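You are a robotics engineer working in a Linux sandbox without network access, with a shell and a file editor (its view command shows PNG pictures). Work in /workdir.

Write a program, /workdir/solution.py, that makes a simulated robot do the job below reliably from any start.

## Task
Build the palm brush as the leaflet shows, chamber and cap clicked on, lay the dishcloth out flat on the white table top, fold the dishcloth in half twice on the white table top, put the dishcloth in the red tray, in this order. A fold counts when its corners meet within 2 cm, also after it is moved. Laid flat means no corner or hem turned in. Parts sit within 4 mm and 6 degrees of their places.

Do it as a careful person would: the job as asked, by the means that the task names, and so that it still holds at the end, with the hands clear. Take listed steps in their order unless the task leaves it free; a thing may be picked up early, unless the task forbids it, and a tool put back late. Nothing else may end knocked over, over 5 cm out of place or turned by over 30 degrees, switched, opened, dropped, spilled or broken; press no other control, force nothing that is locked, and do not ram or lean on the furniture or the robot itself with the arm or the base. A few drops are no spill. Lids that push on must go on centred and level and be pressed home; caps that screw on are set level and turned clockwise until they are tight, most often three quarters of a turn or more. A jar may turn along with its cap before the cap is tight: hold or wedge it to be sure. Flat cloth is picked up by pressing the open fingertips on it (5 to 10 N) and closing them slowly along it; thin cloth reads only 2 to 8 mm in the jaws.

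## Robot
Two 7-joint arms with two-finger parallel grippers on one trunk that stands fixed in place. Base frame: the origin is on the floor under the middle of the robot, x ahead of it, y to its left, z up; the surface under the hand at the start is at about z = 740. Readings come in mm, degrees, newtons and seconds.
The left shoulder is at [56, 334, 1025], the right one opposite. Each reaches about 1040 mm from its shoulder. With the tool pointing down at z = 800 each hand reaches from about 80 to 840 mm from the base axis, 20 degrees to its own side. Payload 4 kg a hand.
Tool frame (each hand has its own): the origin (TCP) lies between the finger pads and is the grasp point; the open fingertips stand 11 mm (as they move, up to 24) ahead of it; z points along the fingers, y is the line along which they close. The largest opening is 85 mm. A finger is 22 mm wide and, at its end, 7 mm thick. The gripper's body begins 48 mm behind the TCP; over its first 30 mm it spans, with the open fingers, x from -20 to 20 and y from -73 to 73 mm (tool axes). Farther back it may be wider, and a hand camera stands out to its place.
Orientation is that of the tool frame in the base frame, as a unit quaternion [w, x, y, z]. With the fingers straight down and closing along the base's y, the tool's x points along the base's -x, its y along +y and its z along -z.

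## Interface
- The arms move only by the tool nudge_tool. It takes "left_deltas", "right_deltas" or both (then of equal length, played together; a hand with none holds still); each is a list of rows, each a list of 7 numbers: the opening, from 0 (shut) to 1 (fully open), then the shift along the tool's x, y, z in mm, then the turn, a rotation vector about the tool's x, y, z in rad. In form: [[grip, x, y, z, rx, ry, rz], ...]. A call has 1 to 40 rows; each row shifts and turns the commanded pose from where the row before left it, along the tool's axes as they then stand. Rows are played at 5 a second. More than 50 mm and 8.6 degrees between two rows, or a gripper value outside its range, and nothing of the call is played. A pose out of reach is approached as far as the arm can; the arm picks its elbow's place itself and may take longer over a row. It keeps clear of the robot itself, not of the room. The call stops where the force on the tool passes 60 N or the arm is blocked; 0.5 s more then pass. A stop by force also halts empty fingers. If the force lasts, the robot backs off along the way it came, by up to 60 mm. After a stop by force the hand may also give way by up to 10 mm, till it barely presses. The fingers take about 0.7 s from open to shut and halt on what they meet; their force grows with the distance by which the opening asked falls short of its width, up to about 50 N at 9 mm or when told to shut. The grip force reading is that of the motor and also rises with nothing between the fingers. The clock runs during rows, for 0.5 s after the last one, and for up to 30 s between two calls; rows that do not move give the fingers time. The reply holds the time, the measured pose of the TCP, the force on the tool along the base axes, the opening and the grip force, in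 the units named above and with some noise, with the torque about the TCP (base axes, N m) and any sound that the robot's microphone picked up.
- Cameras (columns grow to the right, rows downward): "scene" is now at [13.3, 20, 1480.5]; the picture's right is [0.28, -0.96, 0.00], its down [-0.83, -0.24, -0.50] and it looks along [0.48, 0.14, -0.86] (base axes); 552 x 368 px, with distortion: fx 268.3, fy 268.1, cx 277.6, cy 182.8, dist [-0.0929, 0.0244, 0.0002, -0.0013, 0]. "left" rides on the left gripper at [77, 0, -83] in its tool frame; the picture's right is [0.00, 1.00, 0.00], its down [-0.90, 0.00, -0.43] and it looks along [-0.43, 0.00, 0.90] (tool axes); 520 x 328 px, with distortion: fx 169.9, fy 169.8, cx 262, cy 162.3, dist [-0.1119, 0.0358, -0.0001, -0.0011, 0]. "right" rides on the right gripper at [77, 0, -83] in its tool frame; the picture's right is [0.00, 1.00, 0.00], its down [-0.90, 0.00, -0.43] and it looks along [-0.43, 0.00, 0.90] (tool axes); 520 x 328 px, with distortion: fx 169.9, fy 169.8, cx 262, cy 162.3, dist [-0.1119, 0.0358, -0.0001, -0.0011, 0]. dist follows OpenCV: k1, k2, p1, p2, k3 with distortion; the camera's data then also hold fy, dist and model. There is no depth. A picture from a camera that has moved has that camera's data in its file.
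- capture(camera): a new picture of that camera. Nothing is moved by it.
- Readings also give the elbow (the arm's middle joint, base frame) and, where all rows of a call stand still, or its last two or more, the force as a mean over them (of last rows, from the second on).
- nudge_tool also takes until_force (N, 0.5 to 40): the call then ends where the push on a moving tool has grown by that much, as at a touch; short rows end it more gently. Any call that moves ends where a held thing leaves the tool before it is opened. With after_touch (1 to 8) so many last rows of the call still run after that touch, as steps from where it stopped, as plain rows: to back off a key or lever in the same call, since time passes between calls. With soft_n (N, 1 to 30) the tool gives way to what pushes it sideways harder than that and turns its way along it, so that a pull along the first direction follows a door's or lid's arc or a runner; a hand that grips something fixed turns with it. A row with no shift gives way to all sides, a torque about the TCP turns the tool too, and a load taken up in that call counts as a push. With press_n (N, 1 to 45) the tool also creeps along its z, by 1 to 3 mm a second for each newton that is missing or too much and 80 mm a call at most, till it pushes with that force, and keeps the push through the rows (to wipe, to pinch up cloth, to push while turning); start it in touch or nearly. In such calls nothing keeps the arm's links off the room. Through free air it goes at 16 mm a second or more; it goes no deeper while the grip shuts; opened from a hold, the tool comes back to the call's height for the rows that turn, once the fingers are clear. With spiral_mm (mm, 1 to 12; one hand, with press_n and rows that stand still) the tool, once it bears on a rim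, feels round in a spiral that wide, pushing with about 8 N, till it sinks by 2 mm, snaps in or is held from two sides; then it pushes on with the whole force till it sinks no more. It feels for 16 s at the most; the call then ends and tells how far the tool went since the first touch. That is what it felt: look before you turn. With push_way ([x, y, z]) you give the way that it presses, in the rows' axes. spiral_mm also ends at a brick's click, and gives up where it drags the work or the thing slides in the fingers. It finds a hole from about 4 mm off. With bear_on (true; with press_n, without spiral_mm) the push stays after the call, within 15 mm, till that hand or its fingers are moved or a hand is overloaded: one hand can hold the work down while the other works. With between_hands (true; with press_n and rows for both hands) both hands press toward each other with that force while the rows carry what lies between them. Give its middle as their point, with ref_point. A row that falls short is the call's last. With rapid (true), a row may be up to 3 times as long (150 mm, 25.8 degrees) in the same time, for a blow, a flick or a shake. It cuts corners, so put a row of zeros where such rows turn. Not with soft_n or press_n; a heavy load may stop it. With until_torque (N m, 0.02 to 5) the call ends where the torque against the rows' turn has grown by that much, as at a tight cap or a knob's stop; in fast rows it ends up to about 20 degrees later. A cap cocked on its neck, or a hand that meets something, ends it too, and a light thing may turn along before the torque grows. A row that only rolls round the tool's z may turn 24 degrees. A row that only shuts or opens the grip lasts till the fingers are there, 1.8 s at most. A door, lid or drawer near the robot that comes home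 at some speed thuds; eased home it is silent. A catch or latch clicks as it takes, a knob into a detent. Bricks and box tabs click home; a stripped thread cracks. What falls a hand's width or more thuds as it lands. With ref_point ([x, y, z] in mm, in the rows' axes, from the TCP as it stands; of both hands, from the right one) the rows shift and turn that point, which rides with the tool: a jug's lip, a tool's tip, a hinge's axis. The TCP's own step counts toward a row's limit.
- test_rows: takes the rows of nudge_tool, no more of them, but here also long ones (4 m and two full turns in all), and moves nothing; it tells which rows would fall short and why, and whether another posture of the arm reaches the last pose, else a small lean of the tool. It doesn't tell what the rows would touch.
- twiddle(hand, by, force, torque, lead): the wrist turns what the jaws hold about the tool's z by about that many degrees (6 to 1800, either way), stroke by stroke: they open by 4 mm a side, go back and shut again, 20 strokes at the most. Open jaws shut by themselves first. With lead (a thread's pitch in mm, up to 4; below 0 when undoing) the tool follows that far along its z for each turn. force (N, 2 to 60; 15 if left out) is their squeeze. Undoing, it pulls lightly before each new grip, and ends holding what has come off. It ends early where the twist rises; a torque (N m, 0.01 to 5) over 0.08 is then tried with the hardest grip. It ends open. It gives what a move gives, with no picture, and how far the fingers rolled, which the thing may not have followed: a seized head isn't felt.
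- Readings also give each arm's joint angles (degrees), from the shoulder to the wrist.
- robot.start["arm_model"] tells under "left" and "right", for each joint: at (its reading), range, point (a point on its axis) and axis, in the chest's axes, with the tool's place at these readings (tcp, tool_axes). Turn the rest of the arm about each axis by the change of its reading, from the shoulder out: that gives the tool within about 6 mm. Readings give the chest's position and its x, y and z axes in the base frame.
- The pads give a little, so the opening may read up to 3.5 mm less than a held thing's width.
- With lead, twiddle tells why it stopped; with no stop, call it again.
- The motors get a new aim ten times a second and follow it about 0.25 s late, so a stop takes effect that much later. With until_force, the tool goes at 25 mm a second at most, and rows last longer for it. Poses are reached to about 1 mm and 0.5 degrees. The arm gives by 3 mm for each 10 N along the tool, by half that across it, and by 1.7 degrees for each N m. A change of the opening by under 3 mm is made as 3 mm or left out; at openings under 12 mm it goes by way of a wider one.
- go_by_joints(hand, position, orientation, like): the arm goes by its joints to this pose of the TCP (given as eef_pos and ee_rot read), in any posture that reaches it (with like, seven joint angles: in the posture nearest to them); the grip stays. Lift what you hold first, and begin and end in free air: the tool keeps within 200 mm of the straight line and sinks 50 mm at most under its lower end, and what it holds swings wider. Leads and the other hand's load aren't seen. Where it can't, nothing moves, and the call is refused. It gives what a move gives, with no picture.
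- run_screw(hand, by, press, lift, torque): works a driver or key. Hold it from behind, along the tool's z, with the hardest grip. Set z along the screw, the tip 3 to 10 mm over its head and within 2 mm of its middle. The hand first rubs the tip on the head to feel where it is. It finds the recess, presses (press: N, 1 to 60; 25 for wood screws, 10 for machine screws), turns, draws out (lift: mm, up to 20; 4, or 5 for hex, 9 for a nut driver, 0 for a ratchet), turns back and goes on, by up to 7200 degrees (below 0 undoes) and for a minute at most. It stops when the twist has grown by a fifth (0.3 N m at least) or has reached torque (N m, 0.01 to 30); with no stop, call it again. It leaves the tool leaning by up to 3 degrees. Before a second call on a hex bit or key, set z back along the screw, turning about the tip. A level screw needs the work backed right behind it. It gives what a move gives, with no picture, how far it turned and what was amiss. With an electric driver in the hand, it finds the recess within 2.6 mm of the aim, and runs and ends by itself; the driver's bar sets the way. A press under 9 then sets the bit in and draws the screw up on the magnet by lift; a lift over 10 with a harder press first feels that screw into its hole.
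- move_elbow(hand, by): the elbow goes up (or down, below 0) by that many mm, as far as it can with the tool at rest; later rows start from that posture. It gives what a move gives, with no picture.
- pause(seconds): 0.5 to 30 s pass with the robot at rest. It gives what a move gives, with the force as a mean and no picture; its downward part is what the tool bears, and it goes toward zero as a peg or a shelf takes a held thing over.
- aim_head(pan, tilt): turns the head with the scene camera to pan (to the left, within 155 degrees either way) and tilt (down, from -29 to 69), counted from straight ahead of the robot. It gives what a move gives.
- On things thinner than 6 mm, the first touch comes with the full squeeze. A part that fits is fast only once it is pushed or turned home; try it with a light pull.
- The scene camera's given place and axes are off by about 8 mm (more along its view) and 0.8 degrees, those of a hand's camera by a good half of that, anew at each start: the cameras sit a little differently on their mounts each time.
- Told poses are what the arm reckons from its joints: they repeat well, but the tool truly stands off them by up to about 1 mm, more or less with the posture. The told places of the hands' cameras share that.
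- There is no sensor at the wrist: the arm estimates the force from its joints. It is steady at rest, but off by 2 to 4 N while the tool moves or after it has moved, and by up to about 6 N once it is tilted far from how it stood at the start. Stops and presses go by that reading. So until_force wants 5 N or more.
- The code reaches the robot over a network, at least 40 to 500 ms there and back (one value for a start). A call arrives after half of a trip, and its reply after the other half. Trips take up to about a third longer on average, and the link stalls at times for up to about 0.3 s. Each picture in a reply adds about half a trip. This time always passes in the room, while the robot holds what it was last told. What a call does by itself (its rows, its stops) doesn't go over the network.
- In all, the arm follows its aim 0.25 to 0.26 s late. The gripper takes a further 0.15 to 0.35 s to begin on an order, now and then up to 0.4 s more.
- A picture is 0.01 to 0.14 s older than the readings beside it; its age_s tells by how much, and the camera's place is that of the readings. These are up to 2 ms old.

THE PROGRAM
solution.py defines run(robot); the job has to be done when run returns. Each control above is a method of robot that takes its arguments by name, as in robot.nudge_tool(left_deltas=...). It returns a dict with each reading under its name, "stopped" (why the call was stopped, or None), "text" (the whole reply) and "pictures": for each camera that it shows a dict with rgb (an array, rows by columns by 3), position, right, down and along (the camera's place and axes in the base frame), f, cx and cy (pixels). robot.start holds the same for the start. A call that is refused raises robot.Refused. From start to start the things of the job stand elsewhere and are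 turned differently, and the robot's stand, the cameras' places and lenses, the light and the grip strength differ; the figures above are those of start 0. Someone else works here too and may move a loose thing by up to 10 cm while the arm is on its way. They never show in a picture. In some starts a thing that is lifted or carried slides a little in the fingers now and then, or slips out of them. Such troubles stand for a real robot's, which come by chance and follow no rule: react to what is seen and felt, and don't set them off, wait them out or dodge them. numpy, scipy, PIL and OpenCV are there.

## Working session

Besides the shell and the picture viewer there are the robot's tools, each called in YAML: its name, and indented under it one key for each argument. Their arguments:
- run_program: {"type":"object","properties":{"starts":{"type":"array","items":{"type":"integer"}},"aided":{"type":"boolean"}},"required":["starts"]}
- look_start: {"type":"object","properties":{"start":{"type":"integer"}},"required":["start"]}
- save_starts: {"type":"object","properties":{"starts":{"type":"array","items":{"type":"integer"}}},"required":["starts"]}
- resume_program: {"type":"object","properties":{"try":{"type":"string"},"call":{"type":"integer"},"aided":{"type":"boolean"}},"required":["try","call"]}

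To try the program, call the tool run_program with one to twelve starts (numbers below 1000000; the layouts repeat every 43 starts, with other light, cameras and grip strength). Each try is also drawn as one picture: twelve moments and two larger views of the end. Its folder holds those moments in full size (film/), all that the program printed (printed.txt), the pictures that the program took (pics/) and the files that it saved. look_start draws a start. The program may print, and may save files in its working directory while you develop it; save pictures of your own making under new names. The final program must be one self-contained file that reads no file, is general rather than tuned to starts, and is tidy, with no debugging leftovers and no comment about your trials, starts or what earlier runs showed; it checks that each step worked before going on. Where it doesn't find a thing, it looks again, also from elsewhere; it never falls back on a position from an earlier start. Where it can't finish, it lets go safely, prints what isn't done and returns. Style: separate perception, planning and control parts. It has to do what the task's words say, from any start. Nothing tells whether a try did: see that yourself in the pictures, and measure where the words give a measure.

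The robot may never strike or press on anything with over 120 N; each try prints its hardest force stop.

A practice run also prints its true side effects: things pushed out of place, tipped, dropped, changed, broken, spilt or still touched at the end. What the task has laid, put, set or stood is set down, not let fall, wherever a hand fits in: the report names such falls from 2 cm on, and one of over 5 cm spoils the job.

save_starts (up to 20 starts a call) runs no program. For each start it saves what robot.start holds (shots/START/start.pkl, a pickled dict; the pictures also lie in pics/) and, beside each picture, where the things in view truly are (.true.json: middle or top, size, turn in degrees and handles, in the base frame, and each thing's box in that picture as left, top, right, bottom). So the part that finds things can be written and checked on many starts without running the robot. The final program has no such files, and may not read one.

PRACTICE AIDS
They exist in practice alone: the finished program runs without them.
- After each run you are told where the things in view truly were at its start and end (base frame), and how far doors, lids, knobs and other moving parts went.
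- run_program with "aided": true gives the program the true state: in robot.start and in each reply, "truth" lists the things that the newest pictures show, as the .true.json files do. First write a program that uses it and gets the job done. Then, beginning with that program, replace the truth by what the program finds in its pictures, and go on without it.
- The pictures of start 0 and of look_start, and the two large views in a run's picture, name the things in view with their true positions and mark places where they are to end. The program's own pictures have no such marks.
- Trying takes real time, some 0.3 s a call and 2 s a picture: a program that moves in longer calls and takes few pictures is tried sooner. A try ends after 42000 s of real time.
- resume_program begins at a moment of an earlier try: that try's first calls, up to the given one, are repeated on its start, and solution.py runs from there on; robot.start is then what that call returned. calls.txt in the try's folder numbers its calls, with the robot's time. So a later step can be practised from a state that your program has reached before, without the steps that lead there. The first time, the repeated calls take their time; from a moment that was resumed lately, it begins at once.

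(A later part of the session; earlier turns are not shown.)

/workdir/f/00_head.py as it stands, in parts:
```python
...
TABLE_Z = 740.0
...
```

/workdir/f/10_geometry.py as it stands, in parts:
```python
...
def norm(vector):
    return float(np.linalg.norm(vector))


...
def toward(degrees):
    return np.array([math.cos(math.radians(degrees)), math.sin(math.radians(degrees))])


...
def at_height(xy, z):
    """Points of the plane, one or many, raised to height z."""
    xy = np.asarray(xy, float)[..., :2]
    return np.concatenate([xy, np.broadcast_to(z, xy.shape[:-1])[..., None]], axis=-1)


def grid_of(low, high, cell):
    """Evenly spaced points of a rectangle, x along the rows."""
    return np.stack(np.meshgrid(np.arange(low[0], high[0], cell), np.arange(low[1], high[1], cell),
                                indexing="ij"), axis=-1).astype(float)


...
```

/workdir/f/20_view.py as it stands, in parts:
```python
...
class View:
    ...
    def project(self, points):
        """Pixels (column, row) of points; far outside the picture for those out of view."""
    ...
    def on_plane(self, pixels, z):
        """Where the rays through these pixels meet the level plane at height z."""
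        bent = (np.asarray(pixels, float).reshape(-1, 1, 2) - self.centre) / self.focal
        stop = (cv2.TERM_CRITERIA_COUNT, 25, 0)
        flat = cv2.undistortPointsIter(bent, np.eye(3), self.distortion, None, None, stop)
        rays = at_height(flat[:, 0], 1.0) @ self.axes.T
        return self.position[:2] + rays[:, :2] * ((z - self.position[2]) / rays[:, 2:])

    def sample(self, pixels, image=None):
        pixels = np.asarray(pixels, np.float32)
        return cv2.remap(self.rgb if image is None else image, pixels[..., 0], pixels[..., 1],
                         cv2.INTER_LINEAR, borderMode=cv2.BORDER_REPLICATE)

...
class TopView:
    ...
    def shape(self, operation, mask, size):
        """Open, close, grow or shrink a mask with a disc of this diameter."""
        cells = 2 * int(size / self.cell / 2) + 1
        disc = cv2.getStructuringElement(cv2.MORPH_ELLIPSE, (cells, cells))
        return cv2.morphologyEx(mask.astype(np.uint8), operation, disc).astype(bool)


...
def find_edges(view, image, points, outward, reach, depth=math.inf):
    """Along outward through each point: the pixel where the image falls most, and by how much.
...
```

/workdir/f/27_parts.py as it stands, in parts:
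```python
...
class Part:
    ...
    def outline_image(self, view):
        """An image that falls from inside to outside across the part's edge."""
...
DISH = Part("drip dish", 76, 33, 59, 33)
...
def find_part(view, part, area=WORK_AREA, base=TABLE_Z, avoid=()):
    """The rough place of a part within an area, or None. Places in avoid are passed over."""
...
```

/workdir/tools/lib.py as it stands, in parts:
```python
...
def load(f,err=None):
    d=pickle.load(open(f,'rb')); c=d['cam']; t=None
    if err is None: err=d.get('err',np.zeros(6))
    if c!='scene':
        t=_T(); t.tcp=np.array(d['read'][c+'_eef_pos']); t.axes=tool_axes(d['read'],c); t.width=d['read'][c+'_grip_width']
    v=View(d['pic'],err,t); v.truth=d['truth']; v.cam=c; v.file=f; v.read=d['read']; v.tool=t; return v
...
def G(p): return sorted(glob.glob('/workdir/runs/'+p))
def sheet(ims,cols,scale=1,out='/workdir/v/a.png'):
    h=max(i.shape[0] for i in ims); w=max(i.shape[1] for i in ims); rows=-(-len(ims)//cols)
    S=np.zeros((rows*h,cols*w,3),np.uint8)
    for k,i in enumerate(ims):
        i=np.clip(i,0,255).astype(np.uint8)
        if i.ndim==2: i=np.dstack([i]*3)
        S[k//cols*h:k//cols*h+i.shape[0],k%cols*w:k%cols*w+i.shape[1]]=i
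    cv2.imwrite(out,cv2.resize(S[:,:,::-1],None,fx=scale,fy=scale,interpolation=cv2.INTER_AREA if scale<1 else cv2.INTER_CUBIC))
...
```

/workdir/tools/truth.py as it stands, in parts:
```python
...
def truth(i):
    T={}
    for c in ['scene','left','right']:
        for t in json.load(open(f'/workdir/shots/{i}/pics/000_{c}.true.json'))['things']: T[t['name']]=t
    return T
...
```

```bash
cd /workdir && cat > /tmp/t1.py <<'E'
exec(open('/workdir/tools/lib.py').read())
import itertools
V=[]
for f in G('059_*/v*_left.pkl')+G('059_*/v*_right.pkl')+G('06[0-2]_*/v*_left.pkl')+G('06[0-2]_*/v*_right.pkl'):
    v=load(f); t=v.truth.get('drip dish')
    if t is None: continue
    if np.abs(pickle.load(open(f,'rb')).get('err',np.zeros(6))).sum()==0: continue
    c=np.array(t['centre'][:2])
    h=v.truth.get('bristle head')
    if h and norm(np.array(h['centre'][:2])-c)<30: continue
    if norm(v.position[:2]-c)<25 and v.position[2]<1000: V.append((v,c))
print(len(V))
def fc(view,rough,reaches,depth,ed):
    part=DISH; image, z = part.outline_image(view), TABLE_Z + part.edge_height
    outward = np.array([toward(angle) for angle in range(0, 360, 5)])
    centre, radius = np.asarray(rough, float), ed / 2 + 1
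    for reach in reaches:
        pixels, contrast = find_edges(view, image, at_height(centre + outward * radius, z), at_height(outward, 0.0), reach, depth)
        good = contrast > 0.25 * np.percentile(contrast, 70)
        points = view.on_plane(pixels[good], z)
        fit = least_squares(lambda c: np.linalg.norm(points - c[:2], axis=1) - c[2], [*centre, radius], loss="cauchy", f_scale=0.5)
        centre, radius = fit.x[:2], fit.x[2]
    return centre,radius,np.percentile(np.abs(fit.fun),[50,70])
for cfg in [((3.5,3,2.5),math.inf,58),((6,4,3),math.inf,58),((4,3,2.5),0.35,58),((4,3,2.5),0.5,58),((4,3,2,2),math.inf,58)]:
    print(cfg)
    for v,c in V:
        r=find_part(v,DISH,(c-25,c+25))
        ce,ra,res=fc(v,r,*cfg)
        print('  ',v.file[-30:],'rough',r-c,'err',ce-c,'r %.1f'%ra,res,'off %.0f'%norm(v.position[:2]-c))
E
python /tmp/t1.py
```

```text
21
((3.5, 3, 2.5), inf, 58)
   /runs/059_start5/v021_left.pkl rough [ 0.  -2.5] err [ 0.   -0.46] r 28.2 [0.06 0.11] off 4
   /runs/059_start5/v026_left.pkl rough [0. 0.] err [ 0.44 -0.38] r 28.3 [0.07 0.12] off 5
   /runs/059_start5/v031_left.pkl rough [0. 0.] err [ 0.02 -0.25] r 28.2 [0.07 0.1 ] off 4
   /runs/059_start5/v036_left.pkl rough [0. 0.] err [ 0.28 -0.44] r 28.2 [0.09 0.13] off 5
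   /runs/061_start5/v017_left.pkl rough [0. 0.] err [ 0.51 -0.48] r 28.1 [0.1  0.15] off 4
   /runs/061_start5/v018_left.pkl rough [ 0.  -2.5] err [ 0.87 -0.53] r 27.9 [0.06 0.09] off 1
   /runs/061_start5/v023_left.pkl rough [0. 0.] err [ 0.74 -0.66] r 27.9 [0.06 0.1 ] off 4
   /runs/061_start9/v017_left.pkl rough [0. 0.] err [0.17 0.1 ] r 28.3 [0.1  0.16] off 9
   /runs/061_start9/v018_left.pkl rough [ 0.  -2.5] err [-0.05 -0.18] r 28.1 [0.05 0.08] off 9
   /runs/061_start9/v035_left.pkl rough [0. 0.] err [-0.12 -0.12] r 28.0 [0.05 0.09] off 10
   runs/062_start17/v017_left.pkl rough [ 0.  -2.5] err [ 1.18 -3.24] r 27.8 [0.66 1.32] off 4
   runs/062_start17/v022_left.pkl rough [ 0.  -2.5] err [ 0.34 -0.53] r 28.2 [0.1  0.18] off 3
   runs/062_start17/v023_left.pkl rough [0. 0.] err [ 0.29 -0.6 ] r 27.9 [0.05 0.07] off 4
   runs/062_start17/v026_left.pkl rough [ 0.  -2.5] err [ 0.17 -0.44] r 27.9 [0.08 0.11] off 4
   runs/062_start28/v015_left.pkl rough [ 0.  -2.5] err [1.63 0.08] r 27.1 [0.48 0.84] off 12
   runs/062_start28/v016_left.pkl rough [ 0.  -2.5] err [-0.3  -1.67] r 28.0 [0.06 0.1 ] off 3
   runs/062_start28/v021_left.pkl rough [ 0.  -2.5] err [-0.28 -1.69] r 28.0 [0.07 0.11] off 10
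   /runs/062_start9/v015_left.pkl rough [ 0.  -2.5] err [-0.02 -3.42] r 28.0 [0.42 0.91] off 9
   /runs/062_start9/v018_left.pkl rough [ 0.  -2.5] err [ 0.44 -1.83] r 26.9 [0.54 1.12] off 10
   /runs/062_start9/v019_left.pkl rough [0. 0.] err [0.22 0.57] r 28.0 [0.07 0.09] off 8
   /runs/062_start9/v022_left.pkl rough [0. 0.] err [-0.29  0.27] r 28.0 [0.04 0.07] off 11
((6, 4, 3), inf, 58)
   /runs/059_start5/v021_left.pkl rough [ 0.  -2.5] err [ 0.   -0.47] r 28.2 [0.07 0.13] off 4
   /runs/059_start5/v026_left.pkl rough [0. 0.] err [0.6  1.49] r 26.7 [0.4 1.2] off 5
   /runs/059_start5/v031_left.pkl rough [0. 0.] err [0.62 1.59] r 26.6 [0.34 0.86] off 4
   /runs/059_start5/v036_left.pkl rough [0. 0.] err [0.41 1.43] r 26.6 [0.33 0.98] off 5
   /runs/061_start5/v017_left.pkl rough [0. 0.] err [ 0.53 -0.43] r 28.1 [0.1  0.17] off 4
   /runs/061_start5/v018_left.pkl rough [ 0.  -2.5] err [ 0.87 -0.53] r 27.9 [0.06 0.09] off 1
   /runs/061_start5/v023_left.pkl rough [0. 0.] err [ 0.74 -0.67] r 27.9 [0.06 0.1 ] off 4
   /runs/061_start9/v017_left.pkl rough [0. 0.] err [ 0.18 -1.84] r 26.7 [0.5  1.05] off 9
   /runs/061_start9/v018_left.pkl rough [ 0.  -2.5] err [-0.05 -0.18] r 28.1 [0.05 0.08] off 9
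   /runs/061_start9/v035_left.pkl rough [0. 0.] err [-0.12 -0.12] r 28.0 [0.05 0.08] off 10
   runs/062_start17/v017_left.pkl rough [ 0.  -2.5] err [-1.06 -1.79] r 26.5 [0.46 1.02] off 4
   runs/062_start17/v022_left.pkl rough [ 0.  -2.5] err [-1.59 -1.46] r 26.5 [0.46 1.01] off 3
   runs/062_start17/v023_left.pkl rough [0. 0.] err [ 0.29 -0.6 ] r 27.9 [0.05 0.07] off 4
   runs/062_start17/v026_left.pkl rough [ 0.  -2.5] err [ 0.17 -0.44] r 27.9 [0.08 0.11] off 4
   runs/062_start28/v015_left.pkl rough [ 0.  -2.5] err [1.37 0.25] r 27.0 [0.44 0.93] off 12
   runs/062_start28/v016_left.pkl rough [ 0.  -2.5] err [-0.3  -1.67] r 28.0 [0.06 0.1 ] off 3
   runs/062_start28/v021_left.pkl rough [ 0.  -2.5] err [-0.29 -1.69] r 28.0 [0.07 0.11] off 10
   /runs/062_start9/v015_left.pkl rough [ 0.  -2.5] err [ 0.03 -3.42] r 28.0 [0.59 1.21] off 9
   /runs/062_start9/v018_left.pkl rough [ 0.  -2.5] err [ 0.17 -1.88] r 26.8 [0.44 1.18] off 10
   /runs/062_start9/v019_left.pkl rough [0. 0.] err [0.22 0.57] r 28.0 [0.07 0.09] off 8
   /runs/062_start9/v022_left.pkl rough [0. 0.] err [-0.29  0.27] r 28.0 [0.04 0.07] off 11
((4, 3, 2.5), 0.35, 58)
   /runs/059_start5/v021_left.pkl rough [ 0.  -2.5] err [-0.06 -0.83] r 28.5 [0.22 0.33] off 4
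   /runs/059_start5/v026_left.pkl rough [0. 0.] err [ 0.31 -0.61] r 28.5 [0.12 0.21] off 5
   /runs/059_start5/v031_left.pkl rough [0. 0.] err [-0.07 -0.43] r 28.3 [0.12 0.22] off 4
   /runs/059_start5/v036_left.pkl rough [0. 0.] err [ 0.29 -1.81] r 29.2 [0.48 0.72] off 5
   /runs/061_start5/v017_left.pkl rough [0. 0.] err [ 0.72 -1.87] r 29.2 [0.39 0.68] off 4
   /runs/061_start5/v018_left.pkl rough [ 0.  -2.5] err [ 0.76 -1.73] r 29.3 [0.27 0.4 ] off 1
   /runs/061_start5/v023_left.pkl rough [0. 0.] err [ 0.79 -0.96] r 28.9 [0.17 0.27] off 4
   /runs/061_start9/v017_left.pkl rough [0. 0.] err [-0.    0.02] r 28.4 [0.12 0.22] off 9
   /runs/061_start9/v018_left.pkl rough [ 0.  -2.5] err [-0.13 -0.2 ] r 28.8 [0.09 0.16] off 9
   /runs/061_start9/v035_left.pkl rough [0. 0.] err [-0.2  -0.31] r 29.0 [0.15 0.25] off 10
   runs/062_start17/v017_left.pkl rough [ 0.  -2.5] err [ 0.84 -2.06] r 29.0 [0.43 0.81] off 4
   runs/062_start17/v022_left.pkl rough [ 0.  -2.5] err [ 0.84 -1.99] r 29.3 [0.37 0.57] off 3
   runs/062_start17/v023_left.pkl rough [0. 0.] err [ 0.04 -1.71] r 29.3 [0.37 0.59] off 4
   runs/062_start17/v026_left.pkl rough [ 0.  -2.5] err [-0.04 -0.88] r 29.1 [0.29 0.39] off 4
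   runs/062_start28/v015_left.pkl rough [ 0.  -2.5] err [ 0.58 -1.25] r 28.4 [0.13 0.21] off 12
   runs/062_start28/v016_left.pkl rough [ 0.  -2.5] err [-0.68 -2.81] r 29.5 [0.35 0.54] off 3
   runs/062_start28/v021_left.pkl rough [ 0.  -2.5] err [-0.38 -2.08] r 29.0 [0.2  0.32] off 10
   /runs/062_start9/v015_left.pkl rough [ 0.  -2.5] err [-0.44 -3.51] r 28.0 [0.37 1.05] off 9
   /runs/062_start9/v018_left.pkl rough [ 0.  -2.5] err [-2.04 -2.57] r 27.5 [0.72 1.29] off 10
   /runs/062_start9/v019_left.pkl rough [0. 0.] err [0.03 0.49] r 28.7 [0.09 0.15] off 8
   /runs/062_start9/v022_left.pkl rough [0. 0.] err [-0.47  0.07] r 28.9 [0.16 0.29] off 11
((4, 3, 2.5), 0.5, 58)
   /runs/059_start5/v021_left.pkl rough [ 0.  -2.5] err [ 0.   -0.47] r 28.2 [0.07 0.12] off 4
   /runs/059_start5/v026_left.pkl rough [0. 0.] err [ 0.44 -0.39] r 28.3 [0.08 0.13] off 5
   /runs/059_start5/v031_left.pkl rough [0. 0.] err [ 0.02 -0.25] r 28.2 [0.07 0.11] off 4
   /runs/059_start5/v036_left.pkl rough [0. 0.] err [ 0.29 -0.45] r 28.2 [0.09 0.14] off 5
   /runs/061_start5/v017_left.pkl rough [0. 0.] err [ 0.51 -0.48] r 28.1 [0.09 0.15] off 4
   /runs/061_start5/v018_left.pkl rough [ 0.  -2.5] err [ 0.89 -0.71] r 28.4 [0.06 0.11] off 1
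   /runs/061_start5/v023_left.pkl rough [0. 0.] err [ 0.8  -0.85] r 28.5 [0.1  0.17] off 4
   /runs/061_start9/v017_left.pkl rough [0. 0.] err [0.16 0.09] r 28.3 [0.11 0.17] off 9
   /runs/061_start9/v018_left.pkl rough [ 0.  -2.5] err [-0.07 -0.14] r 28.5 [0.07 0.11] off 9
   /runs/061_start9/v035_left.pkl rough [0. 0.] err [-0.07 -0.19] r 28.6 [0.08 0.11] off 10
   runs/062_start17/v017_left.pkl rough [ 0.  -2.5] err [-0.9 -2. ] r 26.7 [0.42 0.92] off 4
   runs/062_start17/v022_left.pkl rough [ 0.  -2.5] err [ 0.33 -0.56] r 28.2 [0.11 0.22] off 3
   runs/062_start17/v023_left.pkl rough [0. 0.] err [ 0.29 -0.77] r 28.4 [0.08 0.13] off 4
   runs/062_start17/v026_left.pkl rough [ 0.  -2.5] err [ 0.15 -0.67] r 28.6 [0.12 0.19] off 4
   runs/062_start28/v015_left.pkl rough [ 0.  -2.5] err [ 0.73 -1.05] r 28.3 [0.1  0.18] off 12
   runs/062_start28/v016_left.pkl rough [ 0.  -2.5] err [-0.21 -1.85] r 28.5 [0.08 0.12] off 3
   runs/062_start28/v021_left.pkl rough [ 0.  -2.5] err [-0.23 -1.92] r 28.6 [0.11 0.16] off 10
   /runs/062_start9/v015_left.pkl rough [ 0.  -2.5] err [-0.03 -3.43] r 28.0 [0.44 0.9 ] off 9
   /runs/062_start9/v018_left.pkl rough [ 0.  -2.5] err [ 0.3  -1.84] r 26.8 [0.47 1.06] off 10
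   /runs/062_start9/v019_left.pkl rough [0. 0.] err [0.07 0.57] r 28.5 [0.06 0.1 ] off 8
   /runs/062_start9/v022_left.pkl rough [0. 0.] err [-0.41  0.2 ] r 28.6 [0.09 0.15] off 11
((4, 3, 2, 2), inf, 58)
   /runs/059_start5/v021_left.pkl rough [ 0.  -2.5] err [ 0.01 -0.45] r 28.2 [0.06 0.1 ] off 4
   /runs/059_start5/v026_left.pkl rough [0. 0.] err [ 0.44 -0.37] r 28.3 [0.08 0.12] off 5
   /runs/059_start5/v031_left.pkl rough [0. 0.] err [ 0.02 -0.24] r 28.2 [0.06 0.1 ] off 4
   /runs/059_start5/v036_left.pkl rough [0. 0.] err [ 0.27 -0.41] r 28.2 [0.08 0.11] off 5
   /runs/061_start5/v017_left.pkl rough [0. 0.] err [ 0.49 -0.45] r 28.1 [0.08 0.12] off 4
   /runs/061_start5/v018_left.pkl rough [ 0.  -2.5] err [ 0.87 -0.53] r 27.9 [0.06 0.09] off 1
   /runs/061_start5/v023_left.pkl rough [0. 0.] err [ 0.74 -0.67] r 27.9 [0.07 0.11] off 4
   /runs/061_start9/v017_left.pkl rough [0. 0.] err [0.11 0.1 ] r 28.3 [0.08 0.11] off 9
   /runs/061_start9/v018_left.pkl rough [ 0.  -2.5] err [-0.05 -0.19] r 28.1 [0.05 0.09] off 9
   /runs/061_start9/v035_left.pkl rough [0. 0.] err [-0.12 -0.13] r 28.0 [0.07 0.09] off 10
   runs/062_start17/v017_left.pkl rough [ 0.  -2.5] err [-0.85 -1.9 ] r 26.6 [0.41 0.84] off 4
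   runs/062_start17/v022_left.pkl rough [ 0.  -2.5] err [ 0.3  -0.52] r 28.2 [0.08 0.13] off 3
   runs/062_start17/v023_left.pkl rough [0. 0.] err [ 0.29 -0.6 ] r 27.9 [0.06 0.08] off 4
   runs/062_start17/v026_left.pkl rough [ 0.  -2.5] err [ 0.18 -0.44] r 27.9 [0.08 0.12] off 4
   runs/062_start28/v015_left.pkl rough [ 0.  -2.5] err [1.57 0.12] r 27.1 [0.43 0.79] off 12
   runs/062_start28/v016_left.pkl rough [ 0.  -2.5] err [-0.3  -1.66] r 28.0 [0.05 0.1 ] off 3
   runs/062_start28/v021_left.pkl rough [ 0.  -2.5] err [-0.28 -1.7 ] r 28.0 [0.07 0.12] off 10
   /runs/062_start9/v015_left.pkl rough [ 0.  -2.5] err [ 0.15 -3.39] r 28.1 [0.51 0.94] off 9
   /runs/062_start9/v018_left.pkl rough [ 0.  -2.5] err [ 0.48 -1.76] r 26.9 [0.45 0.78] off 10
   /runs/062_start9/v019_left.pkl rough [0. 0.] err [0.23 0.57] r 28.0 [0.07 0.09] off 8
   /runs/062_start9/v022_left.pkl rough [0. 0.] err [-0.28  0.27] r 28.0 [0.05 0.07] off 11
```

```bash
cd /workdir && cat > /tmp/t2.py <<'E'
exec(open('/workdir/tools/lib.py').read())
ims=[]
for f in ['062_start17/v017_left','062_start17/v022_left','062_start28/v015_left','062_start28/v016_left','062_start9/v015_left','062_start9/v018_left','059_start5/v026_left','062_start9/v019_left']:
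    v=load('/workdir/runs/'+f+'.pkl'); c=np.array(v.truth['drip dish']['centre'][:2])
    g=grid_of(c-50,c+50,0.33); px=v.project(at_height(g,773.)); im=v.sample(px).copy()
    im=np.ascontiguousarray(np.clip(im,0,255).astype(np.uint8))
    for r in (28,38):
        for a in range(0,360,15):
            p=(toward(a)*r+50)/0.33; cv2.circle(im,(int(p[1]),int(p[0])),1,(255,0,0),-1)
    ims.append(im)
sheet(ims,4)
E
python /tmp/t2.py
```

```text
(no output)
```

View /workdir/v/a.png

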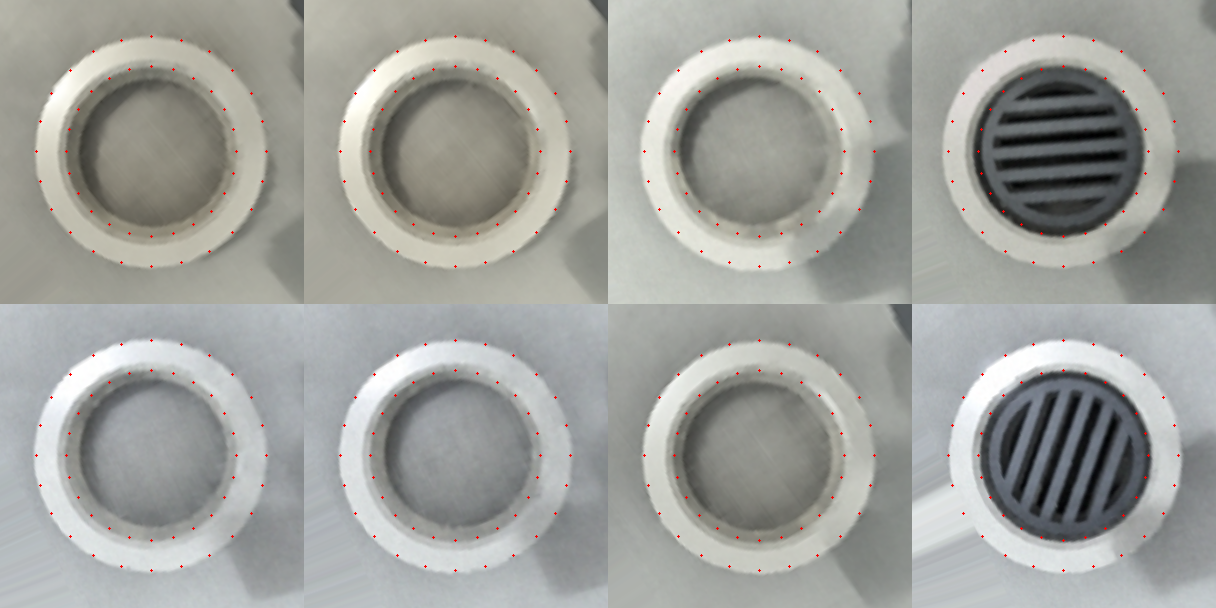

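```bash
cd /workdir && cat > /tmp/t1.py <<'E'
exec(open('/workdir/tools/lib.py').read())
V=[]
for f in G('059_*/v*_left.pkl')+G('059_*/v*_right.pkl')+G('06[0-2]_*/v*_left.pkl')+G('06[0-2]_*/v*_right.pkl'):
    v=load(f); t=v.truth.get('drip dish')
    if t is None: continue
    if np.abs(pickle.load(open(f,'rb')).get('err',np.zeros(6))).sum()==0: continue
    c=np.array(t['centre'][:2])
    h=v.truth.get('bristle head')
    if h and norm(np.array(h['centre'][:2])-c)<30: continue
    if norm(v.position[:2]-c)<25 and v.position[2]<1000: V.append((v,c))
cal=pickle.load(open('v/cal.pkl','rb'))
for f in G('058_*/*drip*'):
    if 'scene' in f: continue
    key=(f.split('/')[-2],'left' if 'left' in f else 'right')
    if key in cal:
        e=cal[key]; e=e if len(np.shape(e))==1 and len(e)==6 else e[1]
        v=load(f,e); V.append((v,np.array(v.truth['drip dish']['centre'][:2])))
def fc(view,rough,reaches,ed,zz):
    image, z = view.tints[...,2], TABLE_Z + zz
    outward = np.array([toward(angle) for angle in range(0, 360, 5)])
    centre, radius = np.asarray(rough, float), ed / 2 
    for reach in reaches:
        pixels, contrast = find_edges(view, image, at_height(centre + outward * radius, z), at_height(outward, 0.0), reach)
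        good = contrast > 0.25 * np.percentile(contrast, 70)
        points = view.on_plane(pixels[good], z)
        fit = least_squares(lambda c: np.linalg.norm(points - c[:2], axis=1) - c[2], [*centre, radius], loss="cauchy", f_scale=0.5)
        centre, radius = fit.x[:2], fit.x[2]
    return centre,radius,np.percentile(np.abs(fit.fun),[50,70]),good.sum(),np.median(contrast)
for cfg in [((6,4,3),76,32)]:
    print(cfg)
    for v,c in V:
        r=find_part(v,DISH,(c-25,c+25))
        if r is None: print(v.file,'none'); continue
        ce,ra,res,n,k=fc(v,r,*cfg)
        print('  ',v.file[-30:],'err',ce-c,'r %.1f'%ra,res,n,'%.2f off %.0f'%(k,norm(v.position[:2]-c)))
E
python /tmp/t1.py
```

```text
((6, 4, 3), 76, 32)
   /runs/059_start5/v021_left.pkl err [ 0.08 -0.52] r 38.5 [0.11 0.14] 72 0.22 off 4
   /runs/059_start5/v026_left.pkl err [ 0.61 -0.42] r 38.5 [0.1  0.15] 72 0.23 off 5
   /runs/059_start5/v031_left.pkl err [ 0.13 -0.23] r 38.5 [0.08 0.17] 72 0.27 off 4
   /runs/059_start5/v036_left.pkl err [ 0.35 -0.44] r 38.5 [0.1  0.13] 72 0.23 off 5
   /runs/061_start5/v017_left.pkl err [ 0.52 -0.48] r 38.3 [0.1  0.15] 72 0.23 off 4
   /runs/061_start5/v018_left.pkl err [ 0.94 -0.51] r 38.5 [0.08 0.12] 71 0.21 off 1
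   /runs/061_start5/v023_left.pkl err [ 0.89 -0.62] r 38.4 [0.09 0.13] 72 0.23 off 4
   /runs/061_start9/v017_left.pkl err [ 0.24 -0.1 ] r 38.6 [0.09 0.15] 72 0.19 off 9
   /runs/061_start9/v018_left.pkl err [ 0.06 -0.3 ] r 38.8 [0.1  0.15] 59 0.18 off 9
   /runs/061_start9/v035_left.pkl err [ 0.16 -0.22] r 38.6 [0.11 0.17] 72 0.20 off 10
   runs/062_start17/v017_left.pkl err [ 0.15 -0.41] r 38.4 [0.11 0.14] 72 0.21 off 4
   runs/062_start17/v022_left.pkl err [ 0.28 -0.66] r 38.4 [0.08 0.13] 72 0.20 off 3
   runs/062_start17/v023_left.pkl err [ 0.25 -0.69] r 38.4 [0.08 0.13] 72 0.20 off 4
   runs/062_start17/v026_left.pkl err [ 0.11 -0.56] r 38.4 [0.09 0.14] 72 0.21 off 4
   runs/062_start28/v015_left.pkl err [ 0.86 -0.92] r 38.7 [0.1  0.16] 70 0.17 off 12
   runs/062_start28/v016_left.pkl err [-0.33 -1.66] r 38.8 [0.11 0.15] 72 0.18 off 3
   runs/062_start28/v021_left.pkl err [-0.02 -1.55] r 38.6 [0.11 0.16] 72 0.19 off 10
   /runs/062_start9/v015_left.pkl err [-0.04 -0.61] r 38.6 [0.1  0.13] 72 0.18 off 9
   /runs/062_start9/v018_left.pkl err [ 0.33 -0.21] r 38.6 [0.08 0.12] 72 0.18 off 10
   /runs/062_start9/v019_left.pkl err [0.2  0.42] r 38.8 [0.1  0.19] 60 0.16 off 8
   /runs/062_start9/v022_left.pkl err [-0.14  0.13] r 38.6 [0.08 0.12] 72 0.19 off 11
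   art14/v018_drip-dish_right.pkl err [-1.24  0.46] r 38.5 [0.15 0.22] 62 0.24 off 43
   art14/v019_drip-dish_right.pkl err [-1.48 -0.22] r 38.5 [0.21 0.3 ] 61 0.14 off 75
   art24/v016_drip-dish_right.pkl err [-1.3  -1.88] r 38.4 [0.19 0.31] 66 0.24 off 41
   art24/v017_drip-dish_right.pkl err [-1.56 -1.78] r 38.4 [0.21 0.34] 67 0.15 off 73
   tart4/v018_drip-dish_right.pkl err [-1.37  0.6 ] r 38.4 [0.16 0.25] 61 0.22 off 36
   tart4/v019_drip-dish_right.pkl err [-1.55  0.16] r 38.7 [0.17 0.34] 59 0.12 off 65
   start5/v006_drip-dish_left.pkl err [0.42 0.2 ] r 38.3 [0.1  0.17] 59 0.25 off 40
   start5/v007_drip-dish_left.pkl err [-0.41  0.64] r 38.4 [0.17 0.29] 62 0.16 off 69
   start6/v006_drip-dish_left.pkl err [0.06 0.7 ] r 38.4 [0.1  0.17] 57 0.21 off 42
   start6/v007_drip-dish_left.pkl err [-0.61  0.78] r 38.5 [0.15 0.27] 62 0.11 off 72
   tart7/v018_drip-dish_right.pkl err [-1.47  0.22] r 38.4 [0.21 0.38] 71 0.22 off 44
   tart7/v019_drip-dish_right.pkl err [-1.94 -0.06] r 38.8 [0.27 0.39] 61 0.12 off 73
   start8/v006_drip-dish_left.pkl err [-1.22  1.29] r 38.3 [0.12 0.17] 62 0.21 off 37
   start8/v007_drip-dish_left.pkl err [-1.82  1.67] r 38.7 [0.13 0.26] 62 0.12 off 67
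```

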